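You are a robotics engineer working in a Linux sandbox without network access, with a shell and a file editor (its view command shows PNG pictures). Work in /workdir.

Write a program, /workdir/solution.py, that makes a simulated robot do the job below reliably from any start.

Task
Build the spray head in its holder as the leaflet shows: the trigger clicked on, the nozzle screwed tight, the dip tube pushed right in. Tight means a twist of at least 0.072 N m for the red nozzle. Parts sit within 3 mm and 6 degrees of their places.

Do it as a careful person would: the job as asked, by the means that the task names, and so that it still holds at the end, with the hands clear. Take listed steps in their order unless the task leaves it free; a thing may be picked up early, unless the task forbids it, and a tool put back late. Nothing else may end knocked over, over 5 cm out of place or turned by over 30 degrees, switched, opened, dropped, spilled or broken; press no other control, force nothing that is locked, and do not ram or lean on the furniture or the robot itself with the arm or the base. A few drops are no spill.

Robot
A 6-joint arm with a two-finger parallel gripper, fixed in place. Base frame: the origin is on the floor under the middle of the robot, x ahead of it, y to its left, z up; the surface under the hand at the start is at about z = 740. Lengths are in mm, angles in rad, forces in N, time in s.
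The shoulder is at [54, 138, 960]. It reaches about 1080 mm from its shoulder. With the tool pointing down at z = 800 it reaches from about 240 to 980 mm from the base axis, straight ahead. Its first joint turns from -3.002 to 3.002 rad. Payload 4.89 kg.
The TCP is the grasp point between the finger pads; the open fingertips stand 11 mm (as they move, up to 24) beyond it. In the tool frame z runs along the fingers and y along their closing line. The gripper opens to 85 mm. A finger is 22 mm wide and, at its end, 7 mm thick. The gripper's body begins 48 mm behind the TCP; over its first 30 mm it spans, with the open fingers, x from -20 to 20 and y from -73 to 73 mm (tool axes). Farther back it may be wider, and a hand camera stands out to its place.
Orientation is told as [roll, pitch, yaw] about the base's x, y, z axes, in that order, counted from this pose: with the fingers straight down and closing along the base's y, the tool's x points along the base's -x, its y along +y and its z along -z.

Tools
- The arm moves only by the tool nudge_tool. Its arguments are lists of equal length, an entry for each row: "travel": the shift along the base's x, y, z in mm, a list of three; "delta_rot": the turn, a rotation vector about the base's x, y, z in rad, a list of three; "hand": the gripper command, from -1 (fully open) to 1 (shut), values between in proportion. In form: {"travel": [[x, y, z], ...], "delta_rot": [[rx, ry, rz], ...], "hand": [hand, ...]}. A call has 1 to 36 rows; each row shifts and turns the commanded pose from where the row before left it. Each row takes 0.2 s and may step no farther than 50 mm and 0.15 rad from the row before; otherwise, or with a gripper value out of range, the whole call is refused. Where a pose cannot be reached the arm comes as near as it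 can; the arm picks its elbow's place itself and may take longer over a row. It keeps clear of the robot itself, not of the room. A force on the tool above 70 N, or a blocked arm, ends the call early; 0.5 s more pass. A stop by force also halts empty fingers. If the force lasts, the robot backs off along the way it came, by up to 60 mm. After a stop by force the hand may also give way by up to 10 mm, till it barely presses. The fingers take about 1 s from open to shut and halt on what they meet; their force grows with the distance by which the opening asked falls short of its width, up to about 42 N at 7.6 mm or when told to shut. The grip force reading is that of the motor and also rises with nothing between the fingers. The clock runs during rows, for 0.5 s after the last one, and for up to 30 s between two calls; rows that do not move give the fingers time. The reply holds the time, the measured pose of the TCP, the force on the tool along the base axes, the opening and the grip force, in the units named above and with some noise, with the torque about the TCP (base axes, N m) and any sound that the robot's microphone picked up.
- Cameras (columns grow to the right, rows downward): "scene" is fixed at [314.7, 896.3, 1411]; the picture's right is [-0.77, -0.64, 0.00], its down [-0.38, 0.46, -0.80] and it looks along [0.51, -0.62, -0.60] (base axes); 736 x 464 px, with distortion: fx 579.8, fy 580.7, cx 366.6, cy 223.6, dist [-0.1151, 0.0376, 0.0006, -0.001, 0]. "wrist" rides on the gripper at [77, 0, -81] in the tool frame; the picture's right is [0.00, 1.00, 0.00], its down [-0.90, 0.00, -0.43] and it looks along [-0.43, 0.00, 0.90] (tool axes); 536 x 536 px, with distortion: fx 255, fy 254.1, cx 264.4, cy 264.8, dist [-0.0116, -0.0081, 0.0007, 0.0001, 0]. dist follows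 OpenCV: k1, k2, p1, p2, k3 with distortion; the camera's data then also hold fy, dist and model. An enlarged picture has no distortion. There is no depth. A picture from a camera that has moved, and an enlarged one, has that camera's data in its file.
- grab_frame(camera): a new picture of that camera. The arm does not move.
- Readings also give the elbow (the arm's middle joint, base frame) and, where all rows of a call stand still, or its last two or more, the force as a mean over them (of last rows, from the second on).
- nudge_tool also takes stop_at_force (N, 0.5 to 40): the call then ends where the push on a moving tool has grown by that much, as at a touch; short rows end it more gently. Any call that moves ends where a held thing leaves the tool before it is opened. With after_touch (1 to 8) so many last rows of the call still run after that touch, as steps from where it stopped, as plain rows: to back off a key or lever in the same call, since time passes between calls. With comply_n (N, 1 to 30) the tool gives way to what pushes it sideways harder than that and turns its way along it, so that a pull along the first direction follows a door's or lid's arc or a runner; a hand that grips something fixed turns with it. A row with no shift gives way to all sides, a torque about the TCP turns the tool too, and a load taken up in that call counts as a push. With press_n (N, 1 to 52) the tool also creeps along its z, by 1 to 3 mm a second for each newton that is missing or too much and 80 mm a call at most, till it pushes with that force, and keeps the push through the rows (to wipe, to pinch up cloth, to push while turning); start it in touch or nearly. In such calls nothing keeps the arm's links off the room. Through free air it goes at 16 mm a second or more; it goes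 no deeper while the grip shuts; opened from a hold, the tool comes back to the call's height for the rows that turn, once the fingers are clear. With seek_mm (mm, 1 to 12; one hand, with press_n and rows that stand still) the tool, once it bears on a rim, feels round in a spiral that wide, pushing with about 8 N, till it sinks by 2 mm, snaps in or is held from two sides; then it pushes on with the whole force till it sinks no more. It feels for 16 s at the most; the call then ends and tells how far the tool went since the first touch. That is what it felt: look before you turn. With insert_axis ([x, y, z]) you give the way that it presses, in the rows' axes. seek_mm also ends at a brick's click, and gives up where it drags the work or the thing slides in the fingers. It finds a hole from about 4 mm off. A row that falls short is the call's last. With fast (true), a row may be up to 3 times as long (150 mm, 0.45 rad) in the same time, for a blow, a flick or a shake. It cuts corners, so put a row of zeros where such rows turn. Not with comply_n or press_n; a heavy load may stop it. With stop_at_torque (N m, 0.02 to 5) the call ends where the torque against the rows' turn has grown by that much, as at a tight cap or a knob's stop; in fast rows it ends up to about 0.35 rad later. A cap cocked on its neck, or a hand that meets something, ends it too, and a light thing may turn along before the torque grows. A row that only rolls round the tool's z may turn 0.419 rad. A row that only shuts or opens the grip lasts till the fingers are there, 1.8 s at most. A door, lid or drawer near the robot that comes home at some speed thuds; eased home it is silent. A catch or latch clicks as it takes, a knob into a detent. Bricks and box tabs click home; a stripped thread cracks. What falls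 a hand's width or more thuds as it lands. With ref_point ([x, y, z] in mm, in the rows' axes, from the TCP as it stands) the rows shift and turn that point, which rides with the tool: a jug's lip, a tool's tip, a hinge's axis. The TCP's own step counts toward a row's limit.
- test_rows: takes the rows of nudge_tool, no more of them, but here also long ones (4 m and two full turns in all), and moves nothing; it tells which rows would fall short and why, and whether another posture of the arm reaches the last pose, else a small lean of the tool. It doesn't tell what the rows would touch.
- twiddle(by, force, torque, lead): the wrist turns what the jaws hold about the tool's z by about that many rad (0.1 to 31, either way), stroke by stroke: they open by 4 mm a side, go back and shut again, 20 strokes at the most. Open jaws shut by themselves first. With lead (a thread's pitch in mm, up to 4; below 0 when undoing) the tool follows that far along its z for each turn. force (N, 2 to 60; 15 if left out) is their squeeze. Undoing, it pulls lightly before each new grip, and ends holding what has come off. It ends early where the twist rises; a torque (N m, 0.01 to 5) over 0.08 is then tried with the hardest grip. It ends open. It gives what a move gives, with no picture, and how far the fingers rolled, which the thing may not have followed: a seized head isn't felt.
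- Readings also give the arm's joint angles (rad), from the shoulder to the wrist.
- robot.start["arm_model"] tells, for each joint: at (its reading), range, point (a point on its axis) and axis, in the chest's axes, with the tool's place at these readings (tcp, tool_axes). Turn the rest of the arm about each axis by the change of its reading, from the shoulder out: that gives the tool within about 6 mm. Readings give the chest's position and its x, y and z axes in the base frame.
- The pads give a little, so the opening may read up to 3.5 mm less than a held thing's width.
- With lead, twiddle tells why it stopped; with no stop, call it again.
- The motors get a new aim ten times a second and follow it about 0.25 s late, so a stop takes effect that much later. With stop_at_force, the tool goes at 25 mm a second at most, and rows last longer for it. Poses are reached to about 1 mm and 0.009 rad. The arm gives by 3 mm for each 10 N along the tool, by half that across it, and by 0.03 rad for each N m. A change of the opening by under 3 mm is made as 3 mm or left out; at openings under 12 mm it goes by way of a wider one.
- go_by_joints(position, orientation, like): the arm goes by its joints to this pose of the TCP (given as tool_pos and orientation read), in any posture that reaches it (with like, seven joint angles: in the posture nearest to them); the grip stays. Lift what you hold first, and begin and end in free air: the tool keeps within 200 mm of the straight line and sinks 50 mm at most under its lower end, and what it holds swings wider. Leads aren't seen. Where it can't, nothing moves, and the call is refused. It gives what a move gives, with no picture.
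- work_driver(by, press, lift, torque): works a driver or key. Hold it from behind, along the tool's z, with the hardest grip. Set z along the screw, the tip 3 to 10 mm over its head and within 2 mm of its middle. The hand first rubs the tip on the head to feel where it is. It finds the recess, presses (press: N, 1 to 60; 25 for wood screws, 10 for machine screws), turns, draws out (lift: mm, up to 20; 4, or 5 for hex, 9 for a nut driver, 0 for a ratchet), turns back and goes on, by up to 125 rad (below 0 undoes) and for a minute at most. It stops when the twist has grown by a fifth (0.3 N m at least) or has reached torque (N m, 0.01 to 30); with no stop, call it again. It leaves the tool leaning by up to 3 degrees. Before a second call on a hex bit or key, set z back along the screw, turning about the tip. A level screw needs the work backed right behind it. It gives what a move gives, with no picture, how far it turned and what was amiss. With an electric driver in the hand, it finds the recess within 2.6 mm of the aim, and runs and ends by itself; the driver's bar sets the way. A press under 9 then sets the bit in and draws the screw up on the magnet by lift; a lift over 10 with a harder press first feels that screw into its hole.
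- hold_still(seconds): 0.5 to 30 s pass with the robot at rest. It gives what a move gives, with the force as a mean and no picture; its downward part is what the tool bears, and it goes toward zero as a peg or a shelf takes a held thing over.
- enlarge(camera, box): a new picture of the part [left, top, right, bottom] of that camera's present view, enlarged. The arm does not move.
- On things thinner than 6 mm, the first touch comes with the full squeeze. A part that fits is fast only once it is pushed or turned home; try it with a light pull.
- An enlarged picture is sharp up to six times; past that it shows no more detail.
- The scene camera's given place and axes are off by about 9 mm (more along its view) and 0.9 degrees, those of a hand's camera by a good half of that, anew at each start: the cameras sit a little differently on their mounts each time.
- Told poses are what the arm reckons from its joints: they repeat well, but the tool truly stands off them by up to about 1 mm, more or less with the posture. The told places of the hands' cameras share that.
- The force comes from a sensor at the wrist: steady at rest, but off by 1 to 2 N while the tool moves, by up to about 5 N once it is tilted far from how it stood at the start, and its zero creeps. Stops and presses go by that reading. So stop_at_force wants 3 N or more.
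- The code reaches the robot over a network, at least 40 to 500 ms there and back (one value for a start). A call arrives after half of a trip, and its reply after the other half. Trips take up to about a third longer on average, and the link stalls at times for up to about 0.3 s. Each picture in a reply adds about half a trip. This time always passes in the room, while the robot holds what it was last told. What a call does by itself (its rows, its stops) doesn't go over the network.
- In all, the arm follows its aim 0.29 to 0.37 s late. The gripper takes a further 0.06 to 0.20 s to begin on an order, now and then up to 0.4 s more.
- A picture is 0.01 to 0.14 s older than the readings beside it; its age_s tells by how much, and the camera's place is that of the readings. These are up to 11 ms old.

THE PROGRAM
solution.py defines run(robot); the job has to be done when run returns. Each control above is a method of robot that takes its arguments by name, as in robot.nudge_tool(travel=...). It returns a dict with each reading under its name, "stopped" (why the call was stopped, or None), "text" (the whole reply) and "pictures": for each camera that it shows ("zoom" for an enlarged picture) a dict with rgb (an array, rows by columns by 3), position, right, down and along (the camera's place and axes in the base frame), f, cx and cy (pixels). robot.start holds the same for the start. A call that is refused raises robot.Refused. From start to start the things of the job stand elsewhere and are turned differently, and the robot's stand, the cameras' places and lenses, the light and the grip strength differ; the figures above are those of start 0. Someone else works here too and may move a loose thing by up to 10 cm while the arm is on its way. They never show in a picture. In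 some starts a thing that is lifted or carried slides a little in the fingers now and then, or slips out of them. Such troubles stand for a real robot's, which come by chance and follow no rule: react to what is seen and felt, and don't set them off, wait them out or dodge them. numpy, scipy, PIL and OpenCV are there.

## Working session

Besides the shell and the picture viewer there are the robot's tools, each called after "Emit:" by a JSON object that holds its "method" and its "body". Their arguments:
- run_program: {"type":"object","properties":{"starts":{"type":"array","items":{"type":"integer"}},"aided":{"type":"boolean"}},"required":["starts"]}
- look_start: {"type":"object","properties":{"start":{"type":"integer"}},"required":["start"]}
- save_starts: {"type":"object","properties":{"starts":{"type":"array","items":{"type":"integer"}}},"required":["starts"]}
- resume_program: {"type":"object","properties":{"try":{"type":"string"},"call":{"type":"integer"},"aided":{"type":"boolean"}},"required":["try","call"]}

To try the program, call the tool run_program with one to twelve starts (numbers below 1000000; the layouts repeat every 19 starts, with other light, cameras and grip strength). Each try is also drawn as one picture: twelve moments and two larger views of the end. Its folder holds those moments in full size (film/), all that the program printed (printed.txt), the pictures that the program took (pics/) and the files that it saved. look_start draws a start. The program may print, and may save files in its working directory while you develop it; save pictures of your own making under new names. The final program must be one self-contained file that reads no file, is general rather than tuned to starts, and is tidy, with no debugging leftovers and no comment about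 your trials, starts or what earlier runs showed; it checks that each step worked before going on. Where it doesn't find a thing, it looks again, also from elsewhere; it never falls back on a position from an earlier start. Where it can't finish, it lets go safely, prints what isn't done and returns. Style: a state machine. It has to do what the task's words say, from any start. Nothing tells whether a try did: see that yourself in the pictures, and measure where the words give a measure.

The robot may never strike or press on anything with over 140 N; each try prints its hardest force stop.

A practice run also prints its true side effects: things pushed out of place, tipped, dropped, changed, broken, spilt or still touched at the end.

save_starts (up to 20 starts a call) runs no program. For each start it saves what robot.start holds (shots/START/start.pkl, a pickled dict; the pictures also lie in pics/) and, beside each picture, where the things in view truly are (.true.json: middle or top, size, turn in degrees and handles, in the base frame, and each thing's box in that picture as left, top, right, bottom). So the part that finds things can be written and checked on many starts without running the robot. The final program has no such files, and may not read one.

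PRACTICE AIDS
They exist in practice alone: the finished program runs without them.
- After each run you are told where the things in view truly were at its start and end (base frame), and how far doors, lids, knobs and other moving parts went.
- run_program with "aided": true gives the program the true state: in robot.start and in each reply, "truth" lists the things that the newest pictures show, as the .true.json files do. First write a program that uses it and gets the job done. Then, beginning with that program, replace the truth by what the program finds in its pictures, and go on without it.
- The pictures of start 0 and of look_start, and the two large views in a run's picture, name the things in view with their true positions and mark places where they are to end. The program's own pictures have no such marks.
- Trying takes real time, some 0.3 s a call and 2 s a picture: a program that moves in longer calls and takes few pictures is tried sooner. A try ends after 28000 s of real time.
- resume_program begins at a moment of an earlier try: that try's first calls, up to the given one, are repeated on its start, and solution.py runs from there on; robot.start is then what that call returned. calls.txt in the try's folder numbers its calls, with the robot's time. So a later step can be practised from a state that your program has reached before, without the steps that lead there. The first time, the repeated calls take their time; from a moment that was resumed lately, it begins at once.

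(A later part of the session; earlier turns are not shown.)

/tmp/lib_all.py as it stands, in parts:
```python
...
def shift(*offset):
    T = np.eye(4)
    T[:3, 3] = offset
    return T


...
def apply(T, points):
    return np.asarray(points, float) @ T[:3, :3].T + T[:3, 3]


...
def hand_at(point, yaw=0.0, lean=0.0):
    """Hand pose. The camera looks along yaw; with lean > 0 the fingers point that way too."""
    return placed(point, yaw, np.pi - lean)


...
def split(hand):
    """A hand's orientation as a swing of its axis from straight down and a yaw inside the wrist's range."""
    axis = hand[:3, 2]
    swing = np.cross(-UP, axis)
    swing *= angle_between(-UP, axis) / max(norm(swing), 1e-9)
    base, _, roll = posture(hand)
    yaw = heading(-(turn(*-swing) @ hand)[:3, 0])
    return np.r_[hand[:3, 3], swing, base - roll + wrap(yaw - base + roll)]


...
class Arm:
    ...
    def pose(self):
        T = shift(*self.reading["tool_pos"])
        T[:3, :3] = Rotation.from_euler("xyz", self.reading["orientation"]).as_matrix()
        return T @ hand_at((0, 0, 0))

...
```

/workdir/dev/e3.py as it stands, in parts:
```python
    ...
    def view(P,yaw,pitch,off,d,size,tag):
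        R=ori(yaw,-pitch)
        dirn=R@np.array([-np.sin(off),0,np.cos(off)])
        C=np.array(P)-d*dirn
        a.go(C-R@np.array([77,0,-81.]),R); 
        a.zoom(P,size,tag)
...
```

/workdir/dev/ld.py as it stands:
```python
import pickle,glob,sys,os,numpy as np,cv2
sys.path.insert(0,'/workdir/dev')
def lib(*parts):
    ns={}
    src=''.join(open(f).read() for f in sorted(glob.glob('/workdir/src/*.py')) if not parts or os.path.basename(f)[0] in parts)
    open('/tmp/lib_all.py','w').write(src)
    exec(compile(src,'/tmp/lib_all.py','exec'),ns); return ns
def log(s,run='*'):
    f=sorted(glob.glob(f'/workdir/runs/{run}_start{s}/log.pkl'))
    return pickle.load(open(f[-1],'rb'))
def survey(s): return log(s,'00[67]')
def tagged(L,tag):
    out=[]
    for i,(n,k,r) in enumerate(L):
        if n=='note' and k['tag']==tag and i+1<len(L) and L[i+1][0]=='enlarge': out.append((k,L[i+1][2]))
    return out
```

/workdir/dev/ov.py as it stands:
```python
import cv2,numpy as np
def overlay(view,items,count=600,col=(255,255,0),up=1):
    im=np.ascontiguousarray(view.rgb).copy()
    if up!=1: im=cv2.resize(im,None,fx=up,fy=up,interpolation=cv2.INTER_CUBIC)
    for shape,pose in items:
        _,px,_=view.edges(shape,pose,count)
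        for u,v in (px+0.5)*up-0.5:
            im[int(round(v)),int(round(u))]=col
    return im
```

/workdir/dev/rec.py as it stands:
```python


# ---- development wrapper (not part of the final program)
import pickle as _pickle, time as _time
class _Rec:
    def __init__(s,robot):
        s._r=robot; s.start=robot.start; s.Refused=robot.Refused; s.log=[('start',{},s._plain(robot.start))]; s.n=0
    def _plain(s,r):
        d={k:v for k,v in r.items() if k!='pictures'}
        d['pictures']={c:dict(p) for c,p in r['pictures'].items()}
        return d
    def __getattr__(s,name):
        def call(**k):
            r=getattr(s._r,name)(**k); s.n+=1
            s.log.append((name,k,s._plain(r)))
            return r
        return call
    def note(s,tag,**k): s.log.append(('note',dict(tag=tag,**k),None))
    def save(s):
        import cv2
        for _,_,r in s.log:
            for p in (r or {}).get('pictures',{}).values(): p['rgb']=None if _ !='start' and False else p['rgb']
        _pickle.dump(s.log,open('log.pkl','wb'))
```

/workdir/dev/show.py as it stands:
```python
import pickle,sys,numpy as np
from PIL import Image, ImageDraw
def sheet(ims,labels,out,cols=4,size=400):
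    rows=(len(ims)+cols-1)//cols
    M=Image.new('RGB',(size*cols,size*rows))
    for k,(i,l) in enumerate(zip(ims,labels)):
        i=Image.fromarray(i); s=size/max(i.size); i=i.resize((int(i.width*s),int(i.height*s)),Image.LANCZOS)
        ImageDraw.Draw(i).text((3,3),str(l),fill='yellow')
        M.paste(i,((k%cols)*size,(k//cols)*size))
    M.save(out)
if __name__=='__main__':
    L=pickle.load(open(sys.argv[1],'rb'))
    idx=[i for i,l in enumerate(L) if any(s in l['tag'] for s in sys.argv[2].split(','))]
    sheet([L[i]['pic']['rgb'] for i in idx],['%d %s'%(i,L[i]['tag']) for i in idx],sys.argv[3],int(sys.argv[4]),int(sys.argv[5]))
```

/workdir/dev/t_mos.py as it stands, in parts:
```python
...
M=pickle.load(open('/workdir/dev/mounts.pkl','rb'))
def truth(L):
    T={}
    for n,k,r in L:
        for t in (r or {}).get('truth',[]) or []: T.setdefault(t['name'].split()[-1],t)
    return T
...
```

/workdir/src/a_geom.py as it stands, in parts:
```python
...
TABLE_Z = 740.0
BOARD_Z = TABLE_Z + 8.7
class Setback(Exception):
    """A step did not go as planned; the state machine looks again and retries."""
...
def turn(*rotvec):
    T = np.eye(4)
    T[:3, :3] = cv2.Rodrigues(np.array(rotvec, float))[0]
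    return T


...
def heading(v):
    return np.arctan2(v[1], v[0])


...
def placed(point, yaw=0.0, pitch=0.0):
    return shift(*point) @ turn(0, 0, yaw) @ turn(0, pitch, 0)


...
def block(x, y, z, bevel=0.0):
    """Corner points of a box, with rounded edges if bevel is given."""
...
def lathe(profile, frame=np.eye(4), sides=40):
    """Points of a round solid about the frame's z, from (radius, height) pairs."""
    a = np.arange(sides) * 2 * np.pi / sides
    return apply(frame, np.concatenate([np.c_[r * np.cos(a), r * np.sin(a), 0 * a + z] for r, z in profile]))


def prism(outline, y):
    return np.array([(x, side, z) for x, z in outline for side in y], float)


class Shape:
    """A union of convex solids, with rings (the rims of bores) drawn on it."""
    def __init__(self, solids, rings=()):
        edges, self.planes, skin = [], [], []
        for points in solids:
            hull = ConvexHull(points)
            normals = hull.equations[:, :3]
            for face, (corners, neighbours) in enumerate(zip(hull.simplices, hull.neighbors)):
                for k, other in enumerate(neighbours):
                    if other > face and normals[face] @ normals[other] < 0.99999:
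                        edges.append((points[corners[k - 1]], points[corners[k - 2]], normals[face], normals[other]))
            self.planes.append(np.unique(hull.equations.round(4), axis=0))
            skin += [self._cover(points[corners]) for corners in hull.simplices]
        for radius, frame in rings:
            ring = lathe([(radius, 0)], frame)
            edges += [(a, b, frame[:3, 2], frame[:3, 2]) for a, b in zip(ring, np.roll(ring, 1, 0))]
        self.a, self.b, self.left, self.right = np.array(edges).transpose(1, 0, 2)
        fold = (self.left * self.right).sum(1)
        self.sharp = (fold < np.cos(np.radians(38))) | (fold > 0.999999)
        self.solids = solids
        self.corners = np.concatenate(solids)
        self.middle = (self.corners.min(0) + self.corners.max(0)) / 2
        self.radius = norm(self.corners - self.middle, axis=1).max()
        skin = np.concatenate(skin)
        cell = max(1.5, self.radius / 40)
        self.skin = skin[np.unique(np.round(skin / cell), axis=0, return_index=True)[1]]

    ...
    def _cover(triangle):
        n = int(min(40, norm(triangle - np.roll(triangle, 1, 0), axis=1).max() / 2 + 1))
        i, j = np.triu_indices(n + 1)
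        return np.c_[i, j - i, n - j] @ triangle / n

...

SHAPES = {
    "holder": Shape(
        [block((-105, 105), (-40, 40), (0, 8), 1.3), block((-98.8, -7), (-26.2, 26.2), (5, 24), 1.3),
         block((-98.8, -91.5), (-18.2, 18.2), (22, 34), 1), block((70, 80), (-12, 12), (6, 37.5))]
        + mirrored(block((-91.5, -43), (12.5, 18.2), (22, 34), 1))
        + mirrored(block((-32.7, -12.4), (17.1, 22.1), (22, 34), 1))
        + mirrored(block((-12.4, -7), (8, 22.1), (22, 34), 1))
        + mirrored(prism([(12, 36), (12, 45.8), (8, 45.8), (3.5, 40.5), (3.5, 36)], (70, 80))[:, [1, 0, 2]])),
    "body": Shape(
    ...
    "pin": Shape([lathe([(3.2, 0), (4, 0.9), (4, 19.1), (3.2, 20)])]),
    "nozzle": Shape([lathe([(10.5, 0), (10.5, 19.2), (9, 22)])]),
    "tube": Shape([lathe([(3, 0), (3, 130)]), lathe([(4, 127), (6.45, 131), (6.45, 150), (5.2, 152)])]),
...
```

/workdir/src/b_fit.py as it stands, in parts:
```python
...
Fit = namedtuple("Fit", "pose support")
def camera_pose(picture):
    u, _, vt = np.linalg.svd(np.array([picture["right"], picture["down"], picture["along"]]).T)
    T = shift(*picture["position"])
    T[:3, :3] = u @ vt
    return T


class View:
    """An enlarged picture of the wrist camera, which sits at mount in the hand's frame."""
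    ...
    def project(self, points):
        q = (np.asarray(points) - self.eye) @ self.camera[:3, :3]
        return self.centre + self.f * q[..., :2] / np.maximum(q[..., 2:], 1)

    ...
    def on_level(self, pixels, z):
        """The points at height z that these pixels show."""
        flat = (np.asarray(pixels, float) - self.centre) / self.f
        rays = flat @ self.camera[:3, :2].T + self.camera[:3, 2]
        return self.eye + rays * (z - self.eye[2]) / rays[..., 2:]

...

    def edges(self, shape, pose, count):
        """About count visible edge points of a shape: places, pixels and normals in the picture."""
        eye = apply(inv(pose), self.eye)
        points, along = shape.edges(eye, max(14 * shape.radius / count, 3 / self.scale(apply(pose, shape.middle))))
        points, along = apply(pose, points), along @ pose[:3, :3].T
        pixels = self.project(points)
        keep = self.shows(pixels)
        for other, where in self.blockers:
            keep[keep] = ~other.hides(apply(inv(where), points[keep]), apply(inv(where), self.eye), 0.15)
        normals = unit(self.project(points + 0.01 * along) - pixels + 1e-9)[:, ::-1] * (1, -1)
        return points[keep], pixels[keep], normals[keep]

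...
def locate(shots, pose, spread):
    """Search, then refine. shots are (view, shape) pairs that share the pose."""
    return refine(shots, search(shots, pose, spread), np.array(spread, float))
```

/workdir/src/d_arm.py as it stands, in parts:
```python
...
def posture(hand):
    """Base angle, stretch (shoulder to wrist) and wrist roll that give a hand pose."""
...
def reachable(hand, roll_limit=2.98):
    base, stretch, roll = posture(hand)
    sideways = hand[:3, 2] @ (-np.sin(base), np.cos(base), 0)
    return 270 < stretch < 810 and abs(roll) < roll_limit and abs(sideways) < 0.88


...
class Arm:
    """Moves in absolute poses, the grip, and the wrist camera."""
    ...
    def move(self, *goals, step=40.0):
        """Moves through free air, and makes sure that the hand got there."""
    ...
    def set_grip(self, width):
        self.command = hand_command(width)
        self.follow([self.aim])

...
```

View /workdir/pics/s.png

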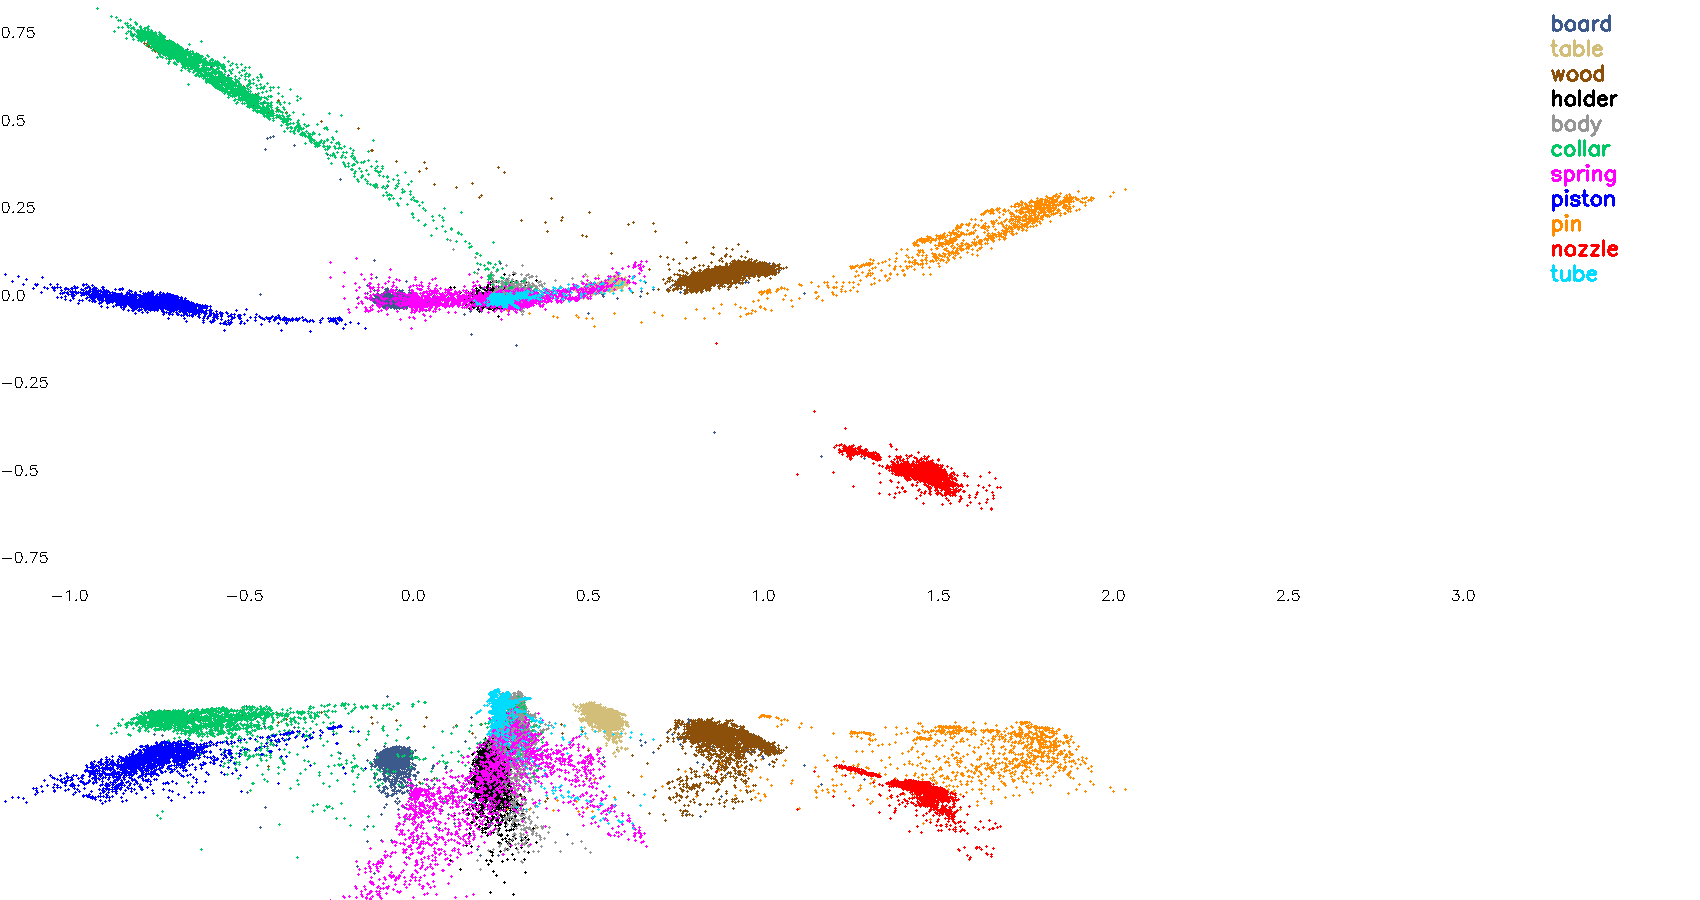

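```bash
cd /workdir && cat > dev/e5.py <<'E'

def run(robot):
    robot=_Rec(robot); arm=Arm(robot)
    C=camera_pose(robot.start['pictures']['scene']);r,d,a=C[:3,0],C[:3,1],C[:3,2]
    P=C[:3,3]+600*a+60*d
    for y,ws in ((r,(85,45,18)),(-a,(18,)),(a,(18,))):
        for sg in (1,-1):
            H=np.eye(4);H[:3,3]=P;H[:3,2]=d;H[:3,1]=sg*y;H[:3,0]=np.cross(sg*y,d)
            if reachable(H) and (y is not r or H[:3,0]@a>0) : break
        print(posture(H))
        arm.move(H)
        for w in ws:
            arm.set_grip(w);robot.note('hand',w=arm.width)
            robot.enlarge(camera='scene',box=[246,80,486,320])
    robot.save()
E
cat src/a_geom.py src/b_fit.py src/d_arm.py dev/rec.py dev/e5.py > solution.py
```

```text
(no output)
```

Emit:
{"method": "run_program", "body": {"starts": [0], "aided": true}}

```text
start 0: the program ran to its end; ended at 26 s after 13 calls; force stops 0; side effects: none; picture: runs/008_start0/film.png
truly, at the start (base frame, mm): spray head holder middle [768.0, 337.0, 772.0], turned 44.0 degrees; pump body middle [829.0, 519.0, 785.0], turned -112.0 degrees; steel spring middle [850.0, 79.0, 756.0], turned 36.0 degrees; blue piston middle [605.0, 269.0, 761.0], turned -31.0 degrees; orange swirl pin middle [779.0, 202.0, 759.0], turned 38.0 degrees; white dip tube middle [679.0, 194.0, 757.0], turned -170.0 degrees; green trigger middle [705.0, 527.0, 757.0], turned 171.0 degrees; red nozzle middle [810.0, 110.0, 760.0], turned -90.0 degrees; blue work board middle [720.0, 370.0, 755.0], turned -90.0 degrees
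truly, at the end (base frame, mm): spray head holder middle [768.0, 337.0, 772.0], turned 44.0 degrees; pump body middle [829.0, 519.0, 785.0], turned -112.0 degrees; steel spring middle [850.0, 79.0, 756.0], turned 36.0 degrees; blue piston middle [605.0, 269.0, 761.0], turned -31.0 degrees; orange swirl pin middle [779.0, 202.0, 759.0], turned 38.0 degrees; white dip tube middle [679.0, 194.0, 757.0], turned -170.0 degrees; green trigger middle [705.0, 527.0, 757.0], turned 171.0 degrees; red nozzle middle [810.0, 110.0, 760.0], turned -90.0 degrees; blue work board middle [720.0, 370.0, 755.0], turned -90.0 degrees; leaflet middle [997.0, 462.0, 873.0], turned -93.0 degrees
(np.float64(0.43562267447230146), np.float64(706.8230416390772), np.float64(-1.8825353135558904))
(np.float64(0.43562267447230146), np.float64(706.8230416390772), np.float64(-0.3117389867609935))
(np.float64(0.43562267447230146), np.float64(706.8230416390772), np.float64(2.8298536668287997))
```

```bash
cd /workdir && cat > dev/t_hand.py <<'E'
import sys;sys.path.insert(0,'/workdir/dev')
from ld import *
from show import sheet
globals().update(lib('a','b','d'))
from scipy.spatial.transform import Rotation
L=log(0,'008');ims=[]
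for i,(k,r) in enumerate(tagged(L,'hand')):
    p=r['pictures']['zoom'];C=camera_pose(p)
    H=shift(*r['tool_pos']);H[:3,:3]=Rotation.from_euler('xyz',r['orientation']).as_matrix();H=H@hand_at((0,0,0))
    A,Z=np.meshgrid(np.arange(-125,125,.4),np.arange(-200,50,.4))
    P=np.stack([0*A,A,Z] if i<3 else [A,0*A,Z],-1)
    q=apply(inv(C)@H,P);uv=(p['f']*q[...,:2]/q[...,2:]+(p['cx'],p['cy'])).astype(np.float32)
    im=cv2.remap(p['rgb'],uv,None,cv2.INTER_CUBIC);im=(255*(im/255.)**.55).astype(np.uint8)
    for a in range(-120,125,20):
        x=int((a+125)/.4);im[::3,x]=(255,255,0);cv2.putText(im,str(a),(x-10,620),0,.4,(255,0,0),1)
    for z in range(-200,50,20):
        y=int((z+200)/.4);im[y,::3]=(255,255,0);cv2.putText(im,str(z),(0,y),0,.4,(255,0,0),1)
    ims.append(im);print(k)
sheet(ims,list(range(5)),'/workdir/pics/s.png',3,625)
E
python3 dev/t_hand.py
```

```text
Traceback (most recent call last):
  File "/workdir/dev/t_hand.py", line 9, in <module>
    H=shift(*r['tool_pos']);H[:3,:3]=Rotation.from_euler('xyz',r['orientation']).as_matrix();H=H@hand_at((0,0,0))
             ~^^^^^^^^^^^^
KeyError: 'tool_pos'
```

View /workdir/pics/s.png

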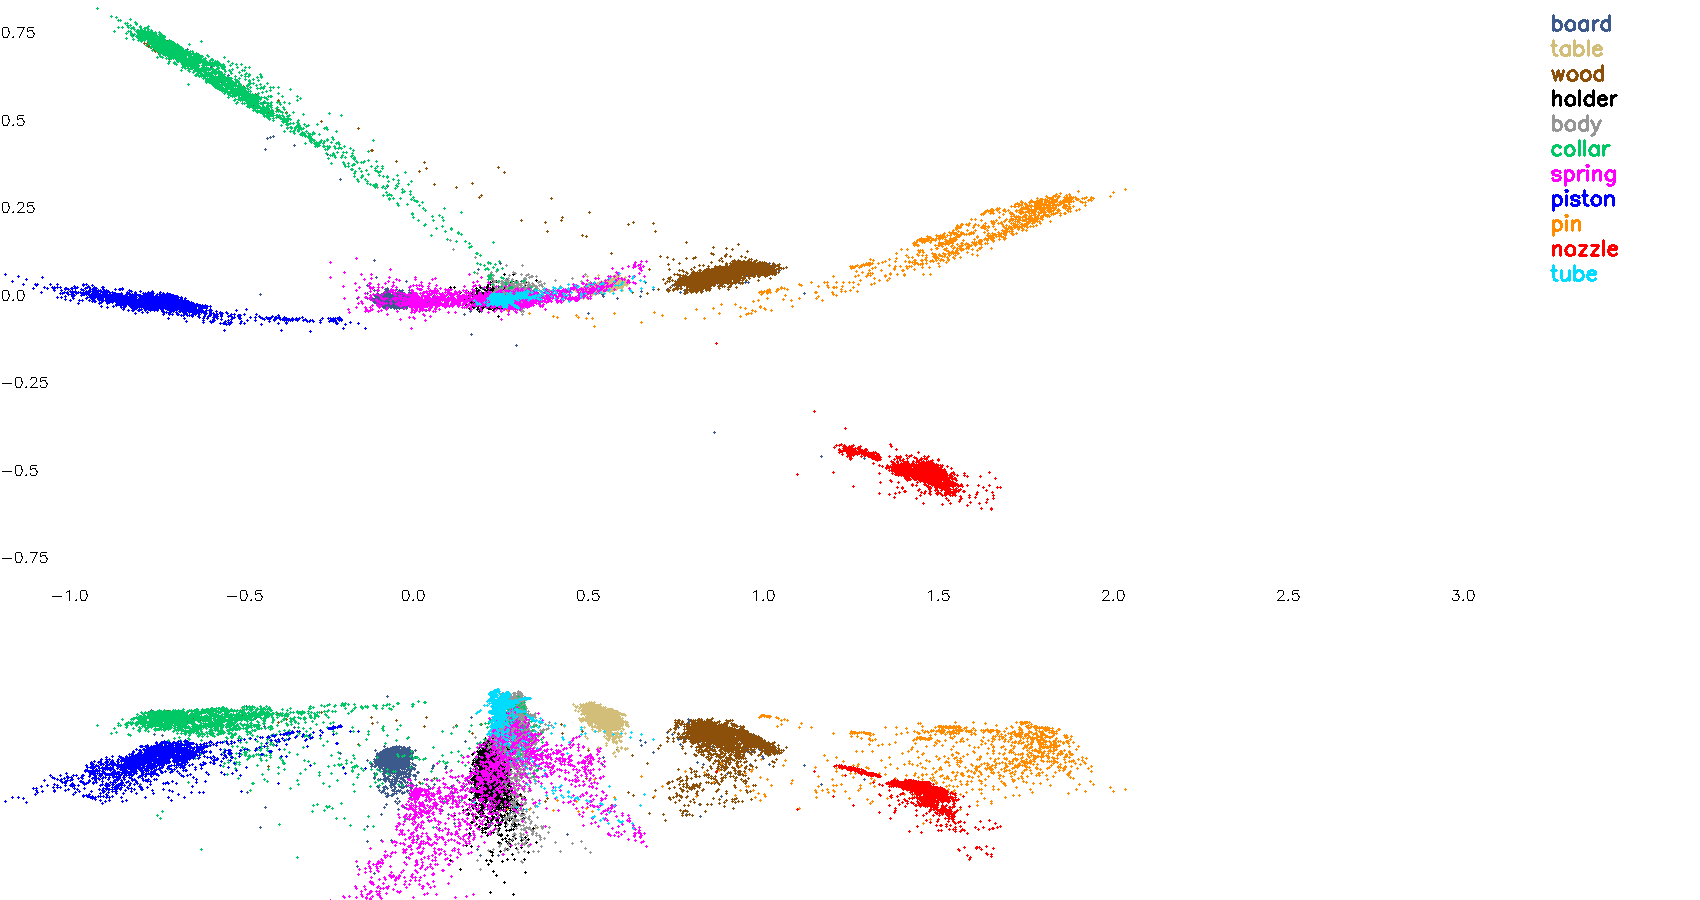

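```bash
cd /workdir && python3 - <<'E'
s=open('dev/ld.py').read()
s=s.replace("out.append((k,L[i+1][2]))","out.append((k,{**[x[2] for x in L[:i] if x[2] and 'tool_pos' in x[2]][-1],**L[i+1][2]}))")
open('dev/ld.py','w').write(s)
E
python3 dev/t_hand.py
```

```text
{'tag': 'hand', 'w': 85.2}
{'tag': 'hand', 'w': 45.1}
{'tag': 'hand', 'w': 18.4}
{'tag': 'hand', 'w': 18.4}
{'tag': 'hand', 'w': 18.4}
```

View /workdir/pics/s.png

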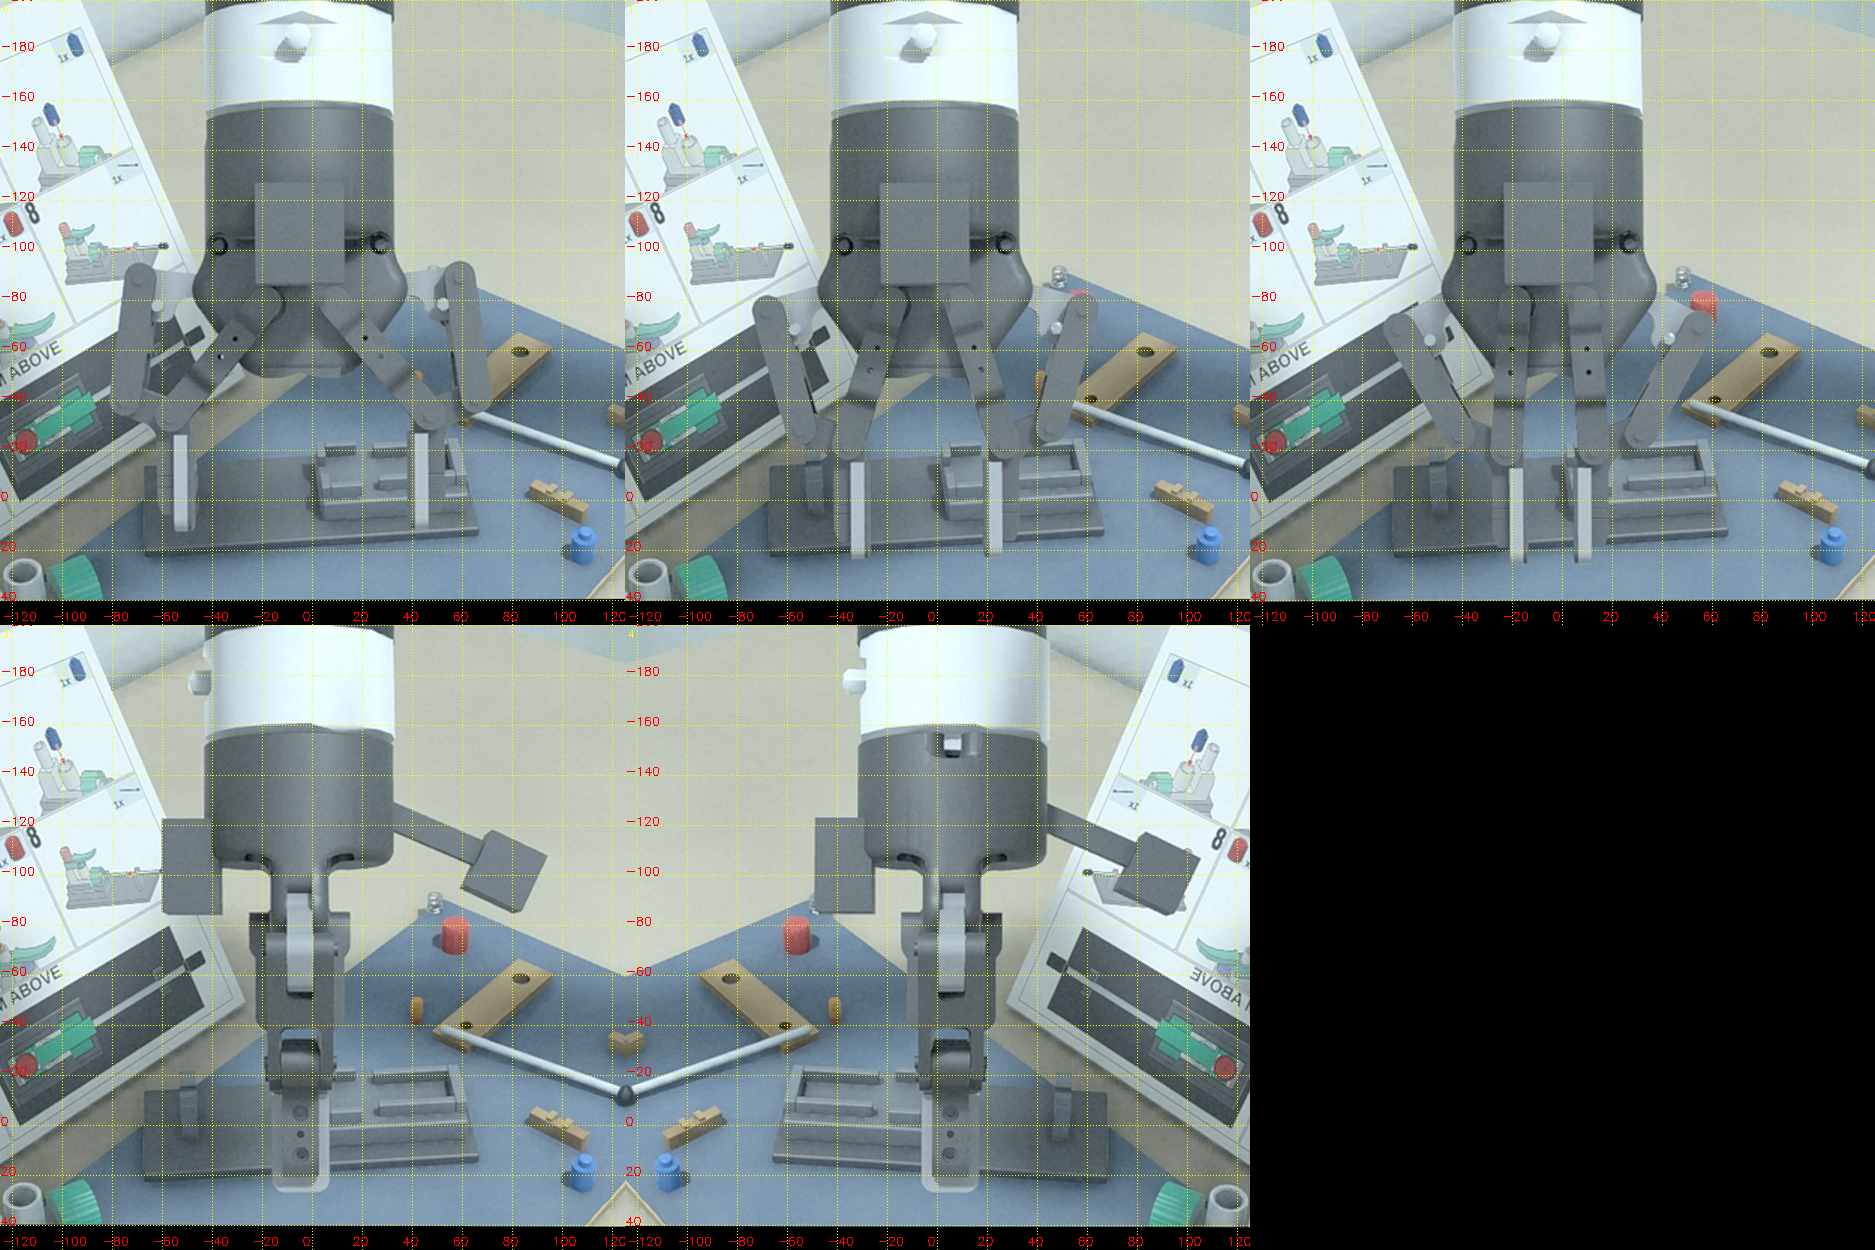

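```bash
cd /workdir && python3 - <<'E'
s=open('src/a_geom.py').read()
s=s.replace('''SHAPES = {
    "holder"''','''SHAPES = {
    "board": Shape(
        [block((-134, 134), (-309, 309), (-0.1, 0)), block((10, 40), (-270, -157), (0, 7.5)),
         block((-90, -60), (157, 163), (0, 20.6))]
        + [block(x, (y - 4, y + 4), (0, top)) for y in (-130, -230)
           for x, top in (((-100, -60), 11.8), ((-88.5, -71.5), 16.5))]),
    "leaflet": Shape([prism([(0, 0), (135, 265), (192, 0)], (-210, 210))]),
    "holder"''')
s=s.replace('''    "nozzle": Shape([lathe([(10.5, 0), (10.5, 19.2), (9, 22)])]),''','''    "nozzle": Shape([lathe([(10.5, 0), (10.5, 19.2), (9, 22)])], [(8.2, turn(np.pi, 0, 0))]),''')
s=s.replace('''        cell = max(1.5, self.radius / 40)
''','''        cell = np.clip(self.radius / 40, 1.5, 3)
''')
s=s.replace("n = int(min(40, norm(","n = int(min(60, norm(")
open('src/a_geom.py','w').write(s)
s=open('src/b_fit.py').read()
s=s.replace('''    def edges(self, shape, pose, count):''','''    def outlines(self, shape, pose):
        """The solids of a shape as polygons in the picture."""
        return [cv2.convexHull(self.project(apply(pose, solid)).astype(np.float32))[:, 0] for solid in shape.solids]

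    def edges(self, shape, pose, count):''')
open('src/b_fit.py','w').write(s)
E
cat > src/c_world.py <<'E'


# ---------------------------------------------------------------- finding things by colour

# Redness and greenness (logarithmic), counted from the board's blue.
HUES = {"blue": (-0.7, 0), "board": (0, 0), "grey": (0.29, 0), "table": (0.58, 0.04), "wood": (0.95, 0.08),
        "orange": (1.5, 0.18), "red": (1.45, -0.48), "green": (-0.5, 0.55)}

UPRIGHT, LYING, UPSIDE_DOWN = (turn(0, pitch, 0) for pitch in (0, np.pi / 2, np.pi))
ON_SIDE = [turn(np.pi / 2, 0, 0), turn(-np.pi / 2, 0, 0)]
Kind = namedtuple("Kind", "hues stances turns is_round score")
KINDS = {
    "holder": Kind(["grey"], [UPRIGHT], 48, False, 0.5),
    "body": Kind(["grey", "green"], [UPRIGHT] + ON_SIDE, 24, False, 0.5),
    "trigger": Kind(["green"], [turn(0, 0.367, 0), UPRIGHT, turn(0, np.pi + 0.2, 0)] + ON_SIDE, 36, False, 0.5),
    "tube": Kind(["grey"], [LYING], 120, True, 0.4),
    "nozzle": Kind(["red"], [UPRIGHT, LYING, UPSIDE_DOWN], 16, True, 0.5),
    "piston": Kind(["blue"], [UPRIGHT, LYING, UPSIDE_DOWN], 16, True, 0.45),
    "pin": Kind(["orange"], [UPRIGHT, LYING], 16, True, 0.35),
    "spring": Kind(["grey"], [UPRIGHT, LYING], 16, True, 0.2),
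}
PLAN = np.stack(np.mgrid[150:1300:4, -500:1100:4], -1).astype(float)


def log_colours(rgb):
    return np.log(cv2.GaussianBlur(rgb.astype(np.float32), (0, 0), 0.8) + 4)


def hue_numbers(rgb, balance):
    r, g, b = (log_colours(rgb) - balance).transpose(2, 0, 1)
    return np.argmin([(r - b - red) ** 2 + (g - (r + b) / 2 - green) ** 2 for red, green in HUES.values()], 0)


def hue_mask(numbers, hues):
    return np.isin(numbers, [list(HUES).index(hue) for hue in hues]).astype(np.float32)


def plan_points(z):
    return np.dstack([PLAN, np.full(PLAN.shape[:2], z)])


def match_plan(plan, patches, z):
    """Where on the plan a pattern of weighted rectangles fits best: pose and score."""
    best = Fit(None, -np.inf)
    for yaw in np.radians(np.arange(-30, 31, 2)):
        local = apply(turn(0, 0, -yaw), np.dstack([*np.mgrid[-360:361:4, -360:361:4], np.zeros((181, 181))]))
        kernel = sum(weight * (abs(local[..., 0] - np.mean(x)) < np.ptp(x) / 2) * (abs(local[..., 1]) < half)
                     for x, half, weight in patches)
        scores = cv2.filter2D(plan, -1, kernel / kernel.clip(0).sum(), borderType=cv2.BORDER_CONSTANT)
        if scores.max() > best.support:
            best = Fit(placed((*PLAN.reshape(-1, 2)[scores.argmax()], z), yaw), scores.max())
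    return best


def board_in_scene(picture):
    """The board's rough pose: the bluest rectangle of its size in the scene camera's picture."""
    points = apply(inv(camera_pose(picture)), plan_points(BOARD_Z).reshape(-1, 3))
    lens = np.array([[picture["f"], 0, picture["cx"]], [0, picture["fy"], picture["cy"]], [0, 0, 1]])
    pixels = cv2.projectPoints(points, np.zeros(3), np.zeros(3), lens, np.array(picture["dist"]))[0]
    logs = cv2.remap(log_colours(picture["rgb"]), pixels.reshape(PLAN.shape).astype(np.float32), None, cv2.INTER_LINEAR)
    seen, blueness = logs.all(2), logs[..., 2] - logs[..., 0]
    plan = seen * np.clip((blueness - np.median(blueness[seen]) - 0.25) * 10, -1, 1)
    return match_plan(plan, [((-134, 134), 309, 1)], BOARD_Z)


def paint(canvas, polygons):
    for polygon in polygons:
        cv2.fillConvexPoly(canvas, np.round(polygon * 16).astype(np.int32), 1, shift=4)
    return canvas


def grown(mask, pixels):
    size = 2 * max(1, round(pixels)) + 1
    return cv2.dilate(mask, cv2.getStructuringElement(cv2.MORPH_ELLIPSE, (size, size)))


def match_silhouette(view, mask, blob, shape, pose, zoom):
    """Slides a silhouette over the blob's part of the mask (both at this zoom) to where it fits best."""
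    middle = apply(pose, shape.middle)
    polygons, rim = [p * zoom for p in view.outlines(shape, pose)], 3 * view.scale(middle) * zoom
    corner = np.floor(np.concatenate(polygons).min(0) - rim - 2)
    size = (np.concatenate(polygons).max(0) + rim + 3 - corner).astype(int)
    inside = paint(np.zeros(size[::-1], np.float32), [p - corner for p in polygons])
    ring = grown(inside, rim) - inside
    low, high = np.minimum(blob[:2] - size // 3, blob[2:] - size), np.maximum(blob[2:] + size // 3, blob[:2] + size)
    window = cv2.warpAffine(mask, np.float32([[1, 0, -low[0]], [0, 1, -low[1]]]), (high - low).tolist())
    _, score, _, at = cv2.minMaxLoc(cv2.matchTemplate(window, inside / inside.sum() - 1.5 * ring / ring.sum(),
                                                      cv2.TM_CCORR))
    found = view.on_level(view.project(middle) + (low + at - corner) / zoom, middle[2])
    return Fit(shift(*(found - middle)) @ pose, score)


# ---------------------------------------------------------------- what stands where

class World:
    """The poses of the things, as last seen."""

    def __init__(self, board):
        self.poses = {"board": board}
        self.balance = np.zeros(3)

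    def middle(self, name):
        return apply(self.poses[name], SHAPES[name].middle)

    def beyond_board(self, points):
        return (abs(apply(inv(self.poses["board"]), points)[..., :2]) - (135, 310)).max(-1)

    def ground(self, points):
        return np.where(self.beyond_board(points) < 0, BOARD_Z, TABLE_Z)

    def standing(self, name, stance, point):
        """The pose of a thing that rests in this stance with its middle over a point."""
        shape = SHAPES[name]
        pose = shift(point[0], point[1], 0) @ stance @ shift(*-shape.middle)
        return shift(0, 0, self.ground(point) - apply(pose, shape.corners)[:, 2].min()) @ pose

    def learn_fixtures(self, views):
        """Takes the colour balance, the board's pose and the leaflet's from pictures of the whole workplace."""
        points = plan_points(BOARD_Z - 4)
        pixels = [view.project(points).astype(np.float32) for view in views]
        nearest = np.argmin([abs(p - view.size / 2).max(-1) for p, view in zip(pixels, views)], 0)
        mosaic = np.choose(nearest[..., None], [cv2.remap(v.rgb, p, None, cv2.INTER_LINEAR) for p, v in zip(pixels, views)])
        seen = mosaic.any(2)
        self.balance = np.median(log_colours(mosaic)[seen & (self.beyond_board(points) < -20)], 0)
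        numbers = hue_numbers(mosaic, self.balance)
        board = match_plan(seen * hue_mask(numbers, ["board"]), [((-134, 134), 309, 1)], BOARD_Z)
        if board.support < 0.5:
            raise Setback("the board is not in view")
        leaflet = match_plan(seen * hue_mask(numbers, ["grey"]), [((0, 24), 210, 1), ((-24, 0), 210, -1)], TABLE_Z)
        for name, rough in (("board", board), ("leaflet", leaflet)):
            if rough.support > 0.4:
                shots = [(view, SHAPES[name]) for view in views]
                self.poses[name] = locate(shots, rough.pose, (8, 12, 0, 0, 0, 0.03)).pose

    def mask(self, view, name):
        """The pixels of a thing's colours that no other known thing accounts for."""
        hues = KINDS[name].hues
        polygons = [p for shape, pose in view.blockers for p in view.outlines(shape, pose)]
        for other, pose in self.poses.items():
            if other == "leaflet" or other != name and ("grey" in hues or other == "body" and "green" in hues):
                polygons += view.outlines(SHAPES[other], pose)[other == "board":]
        covered = paint(np.zeros(view.size[::-1], np.float32), polygons)
        scale = view.scale(view.on_level(view.size / 2, BOARD_Z))
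        return hue_mask(hue_numbers(view.rgb, self.balance), hues) * (1 - grown(covered, 1.5 * scale))

    def spot(self, view, name):
        """Rough poses at which the picture's colours look like this thing, the best first."""
        kind, shape = KINDS[name], SHAPES[name]
        scale = view.scale(view.on_level(view.size / 2, BOARD_Z))
        zoom = min(1, max(0.7, 25 / shape.radius) / scale)
        mask = cv2.warpAffine(cv2.GaussianBlur(self.mask(view, name), (0, 0), 0.4 / zoom), np.eye(2, 3) * zoom,
                              (view.size * zoom).astype(int).tolist())
        blobs = cv2.GaussianBlur(mask, (0, 0), 2 * scale * zoom) > 0.6 * kind.score
        _, _, stats, centres = cv2.connectedComponentsWithStats(blobs.astype(np.uint8))
        area, found = np.ptp(shape.corners, axis=0).prod() ** (2 / 3) * (scale * zoom) ** 2, []
        for (x, y, w, h, size), centre in zip(stats[1:], centres[1:]):
            point = view.on_level(centre / zoom, BOARD_Z + 8)
            if not 0.25 < size / area < 12 or self.beyond_board(point) > 160:
                continue
            for stance in kind.stances:
                turns = 1 if kind.is_round and abs(stance[2, 2]) > 0.9 else kind.turns
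                fits = [match_silhouette(view, mask, np.array([x, y, x + w, y + h]), shape,
                                         self.standing(name, turn(0, 0, yaw) @ stance, point), zoom)
                        for yaw in np.arange(turns) * 2 * np.pi / turns]
                found += [fit for k, fit in enumerate(fits)
                          if fit.support >= max(fits[k - 1].support, fits[(k + 1) % turns].support, kind.score)]
        return sorted(found, key=lambda fit: -fit.support)
E
cat > dev/t_spot.py <<'E'
import sys,time;sys.path.insert(0,'/workdir/dev')
from t_mos import *
globals().update(lib('a','b','c','d'))
np.set_printoptions(precision=1,suppress=True,linewidth=150)
def tiles(s):
    L=survey(s); return [View(r['pictures']['zoom'],M[s]) for k,r in tagged(L,'tile')],truth(L),L
for s in map(int,sys.argv[1:]):
    V,T,L=tiles(s);t=time.time()
    b=board_in_scene(L[0][2]['pictures']['scene']);W=World(b.pose);W.learn_fixtures(V)
    o=f"{s} scene {b.support:.2f} board {W.middle('board')[:2]-T['board']['centre'][:2]}"
    if 'leaflet' in W.poses: o+=f" leaflet {W.middle('leaflet')[:2]} {np.degrees(heading(W.poses['leaflet'][:3,0]))-90:.0f} true {T.get('leaflet',{}).get('centre')} {T.get('leaflet',{}).get('yaw')}"
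    print(o,round(time.time()-t,1));o=''
    for n in KINDS:
        t=time.time();c=sorted([f for v in V for f in W.spot(v,n)],key=lambda f:-f.support)
        if not c: o+=f' | {n} NONE';continue
        W.poses[n]=c[0].pose;e=norm(W.middle(n)[:2]-T[n]['centre'][:2])
        far=[f.support for f in c if norm(apply(f.pose,SHAPES[n].middle)[:2]-T[n]['centre'][:2])>35]
        o+=f" | {n} {c[0].support:.2f} e{e:.0f}{'!!' if e>8 else ''}"+(f' fp{far[0]:.2f}' if far else '')+f' {time.time()-t:.1f}s'
    print(o)
E
(python3 dev/t_spot.py 19 20 21 22 23 24 25 26 27 28 > /tmp/a.txt 2>&1 & python3 dev/t_spot.py 29 30 31 32 33 34 35 36 37 > /tmp/b.txt 2>&1; wait); cat /tmp/a.txt /tmp/b.txt
```

```text
19 scene 0.77 board [0.9 0.5] leaflet [1001.   462.3] -93 true [997.0, 462.0, 873.0] -93.0 1.7
 | holder 0.88 e2 0.9s | body 0.66 e1 0.8s | trigger 0.57 e3 0.6s | tube 0.60 e5 1.6s | nozzle 0.87 e1 0.2s | piston 0.90 e1 0.2s | pin 0.61 e2 0.2s | spring 0.68 e1 fp0.47 0.6s
20 scene 0.74 board [ 0.4 -0.4] leaflet [909.3 233.4] -84 true [907.0, 234.0, 873.0] -84.0 2.3
 | holder 0.80 e1 1.3s | body 0.76 e1 fp0.51 0.9s | trigger 0.72 e1 0.4s | tube 0.56 e7 2.0s | nozzle 0.87 e1 0.1s | piston 0.89 e1 0.2s | pin 0.63 e1 0.2s | spring 0.76 e1 fp0.55 0.4s
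21 scene 0.68 board [ 1.6 -1.5] leaflet [1036.   339.7] -95 true [1031.0, 340.0, 873.0] -95.0 1.8
 | holder 0.73 e3 1.4s | body 0.78 e2 0.8s | trigger NONE | tube 0.77 e2 1.6s | nozzle 0.88 e2 0.2s | piston 0.90 e3 0.2s | pin 0.62 e3 fp0.43 0.2s | spring 0.74 e3 fp0.47 0.6s
22 scene 0.74 board [ 2.  -0.4] leaflet [854.5 343.5] -97 true [851.0, 344.0, 873.0] -97.0 1.6
 | holder 0.95 e2 1.6s | body 0.63 e8 fp0.62 0.7s | trigger 0.72 e2 0.2s | tube 0.49 e14!! 1.8s | nozzle 0.86 e2 0.1s | piston 0.86 e2 0.2s | pin 0.65 e3 0.1s | spring 0.70 e224!! fp0.70 0.3s
23 scene 0.56 board [1.4 0.7] leaflet [930.  454.1] -98 true [925.0, 454.0, 873.0] -98.0 1.6
 | holder 0.91 e2 1.2s | body 0.64 e219!! fp0.64 0.8s | trigger 0.70 e3 0.5s | tube 0.68 e5 1.8s | nozzle 0.88 e2 0.1s | piston 0.85 e2 0.1s | pin 0.60 e2 0.1s | spring 0.78 e2 fp0.64 0.3s
24 scene 0.66 board [-0.7 -0.1] leaflet [867.  402.2] -95 true [866.0, 402.0, 873.0] -95.0 2.0
 | holder 0.89 e2 1.2s | body 0.68 e1 1.0s | trigger NONE | tube 0.73 e4 1.2s | nozzle 0.83 e2 0.1s | piston 0.86 e1 0.1s | pin 0.68 e1 0.1s | spring 0.58 e1 fp0.46 0.4s
25 scene 0.68 board [0.9 0.4] leaflet [894.2 268.3] -84 true [891.0, 269.0, 873.0] -84.0 1.8
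 | holder 0.83 e4 1.2s | body 0.86 e1 fp0.54 1.3s | trigger 0.70 e2 0.4s | tube 0.68 e5 2.0s | nozzle 0.89 e1 0.2s | piston 0.86 e1 0.2s | pin 0.59 e2 0.2s | spring 0.78 e2 fp0.57 0.5s
26 scene 0.67 board [ 0.5 -0.8] leaflet [1070.9  466.7] -103 true [1068.0, 469.0, 873.0] -102.0 1.7
 | holder 0.95 e1 0.9s | body 0.63 e4 fp0.53 0.7s | trigger 0.62 e3 0.5s | tube 0.67 e0 0.8s | nozzle 0.87 e2 0.2s | piston 0.90 e1 0.2s | pin 0.64 e2 0.2s | spring 0.73 e1 fp0.45 0.5s
27 scene 0.72 board [ 1.1 -1.2] leaflet [931.1 313.2] -91 true [929.0, 315.0, 873.0] -91.0 1.7
 | holder 0.73 e3 1.4s | body 0.61 e1 fp0.61 1.1s | trigger 0.74 e2 0.5s | tube 0.61 e2 1.8s | nozzle 0.83 e2 0.2s | piston 0.89 e2 0.2s | pin 0.70 e1 0.2s | spring 0.73 e2 fp0.45 0.3s
28 scene 0.66 board [0.5 0.5] leaflet [961.6 265.5] -79 true [959.0, 266.0, 873.0] -79.0 2.4
 | holder 0.77 e10!! 0.6s | body 0.60 e2 0.8s | trigger 0.75 e1 0.3s | tube 0.56 e1 1.6s | nozzle 0.88 e2 0.2s | piston 0.89 e1 0.1s | pin 0.58 e2 0.2s | spring 0.56 e464!! fp0.56 0.5s
29 scene 0.63 board [ 0.6 -0.5] leaflet [875.5 413.6] -90 true [873.0, 413.0, 873.0] -90.0 1.7
 | holder 0.69 e5 1.1s | body 0.60 e437!! fp0.60 0.9s | trigger 0.83 e1 0.4s | tube 0.73 e5 1.9s | nozzle 0.86 e0 0.2s | piston 0.90 e1 0.1s | pin 0.65 e1 0.2s | spring 0.65 e374!! fp0.65 0.5s
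30 scene 0.71 board [-0.5 -0.8] leaflet [935.7 262.4] -82 true [933.0, 263.0, 873.0] -82.0 1.8
 | holder 0.95 e1 1.5s | body 0.65 e1 1.1s | trigger 0.59 e9!! 0.8s | tube 0.61 e2 fp0.50 1.6s | nozzle 0.85 e1 0.1s | piston 0.89 e0 0.2s | pin 0.70 e0 0.2s | spring 0.79 e1 fp0.48 0.6s
31 scene 0.75 board [0.6 1.2] leaflet [1029.5  323.3] -88 true [1026.0, 322.0, 873.0] -88.0 1.7
 | holder 0.81 e3 fp0.61 0.9s | body 0.76 e2 fp0.58 0.7s | trigger 0.79 e1 0.2s | tube 0.47 e8 1.3s | nozzle 0.85 e2 0.1s | piston 0.77 e1 0.1s | pin 0.60 e3 0.1s | spring 0.60 e117!! fp0.60 0.3s
32 scene 0.75 board [ 0.2 -0. ] leaflet [847.6 457.4] -89 true [845.0, 457.0, 873.0] -89.0 1.9
 | holder 0.82 e14!! 1.5s | body 0.83 e1 fp0.65 1.0s | trigger 0.79 e1 0.2s | tube 0.68 e2 fp0.55 1.6s | nozzle 0.86 e0 0.1s | piston 0.92 e1 0.2s | pin 0.57 e0 0.1s | spring 0.65 e216!! fp0.65 0.4s
33 scene 0.61 board [ 1.8 -1.2] leaflet [1041.6  387.1] -102 true [1034.0, 412.0, 873.0] -100.0 1.7
 | holder 0.93 e2 1.1s | body 0.62 e2 fp0.52 0.8s | trigger 0.82 e2 0.3s | tube 0.73 e2 fp0.63 1.6s | nozzle 0.87 e2 0.1s | piston 0.73 e3 0.1s | pin 0.79 e3 0.1s | spring 0.57 e482!! fp0.57 0.4s
34 scene 0.72 board [-2.7 -0.8] leaflet [905.1 300.9] -100 true [907.0, 302.0, 873.0] -100.0 1.7
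 | holder 0.95 e3 1.4s | body 0.64 e6 1.2s | trigger 0.57 e5 0.3s | tube 0.61 e4 1.9s | nozzle 0.86 e3 0.1s | piston 0.92 e3 0.2s | pin 0.65 e4 fp0.48 0.1s | spring 0.65 e260!! fp0.65 0.4s
35 scene 0.76 board [-0.   0.8] leaflet [925.7 256.9] -96 true [924.0, 257.0, 873.0] -96.0 1.7
 | holder 0.89 e3 1.3s | body 0.81 e0 1.0s | trigger 0.71 e2 0.4s | tube 0.62 e0 1.6s | nozzle 0.86 e1 0.2s | piston 0.85 e1 0.2s | pin 0.62 e2 0.2s | spring 0.53 e1 fp0.50 0.3s
36 scene 0.67 board [ 2.9 -1.1] leaflet [1015.6  338.5] -97 true [1010.0, 340.0, 873.0] -96.0 1.9
 | holder 0.96 e3 1.4s | body 0.80 e4 0.9s | trigger 0.59 e4 0.6s | tube 0.78 e3 1.4s | nozzle 0.85 e3 0.1s | piston 0.89 e4 0.2s | pin 0.60 e3 0.1s | spring 0.71 e4 fp0.44 0.4s
37 scene 0.71 board [ 1.  -0.1] leaflet [880.2 269.3] -89 true [878.0, 270.0, 873.0] -89.0 1.8
 | holder 0.81 e1 1.3s | body 0.68 e1 fp0.59 1.0s | trigger 0.74 e1 0.5s | tube 0.76 e1 1.8s | nozzle 0.87 e1 0.2s | piston 0.67 e1 0.2s | pin 0.57 e2 0.2s | spring 0.62 e1 fp0.56 0.4s
```

```bash
cd /workdir && cat > dev/t_spot2.py <<'E'
import sys,time;sys.path.insert(0,'/workdir/dev')
from t_mos import *
globals().update(lib('a','b','c','d'))
from ov import overlay
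def tiles(s):
    L=survey(s); return [View(r['pictures']['zoom'],M[s]) for k,r in tagged(L,'tile')],truth(L),L
ims=[];lab=[]
for a in sys.argv[1:]:
    s,name=a.split(':');s=int(s)
    V,T,L=tiles(s)
    b=board_in_scene(L[0][2]['pictures']['scene']);W=World(b.pose);W.learn_fixtures(V)
    for n in KINDS:
        c=sorted([(f,v) for v in V for f in W.spot(v,n)],key=lambda f:-f[0].support)
        if n==name: break
        if c: W.poses[n]=c[0][0].pose
    tv=min(V,key=lambda v:norm(v.project(np.array(T[n]['centre']))-268))
    for v,p in ([(c[0][1],c[0][0].pose)] if c else [])+[(tv,None)]:
        im=overlay(v,[(SHAPES[n],p)] if p is not None else [],100)
        m=W.mask(v,n);ims+=[im,np.uint8(im*.4+m[...,None]*150)];lab+=[a,'']
    
sheet(ims,lab,'/workdir/pics/s.png',4,450)
E
python3 dev/t_spot2.py 22:spring 23:body 28:spring 21:trigger
```

```text
(no output)
```

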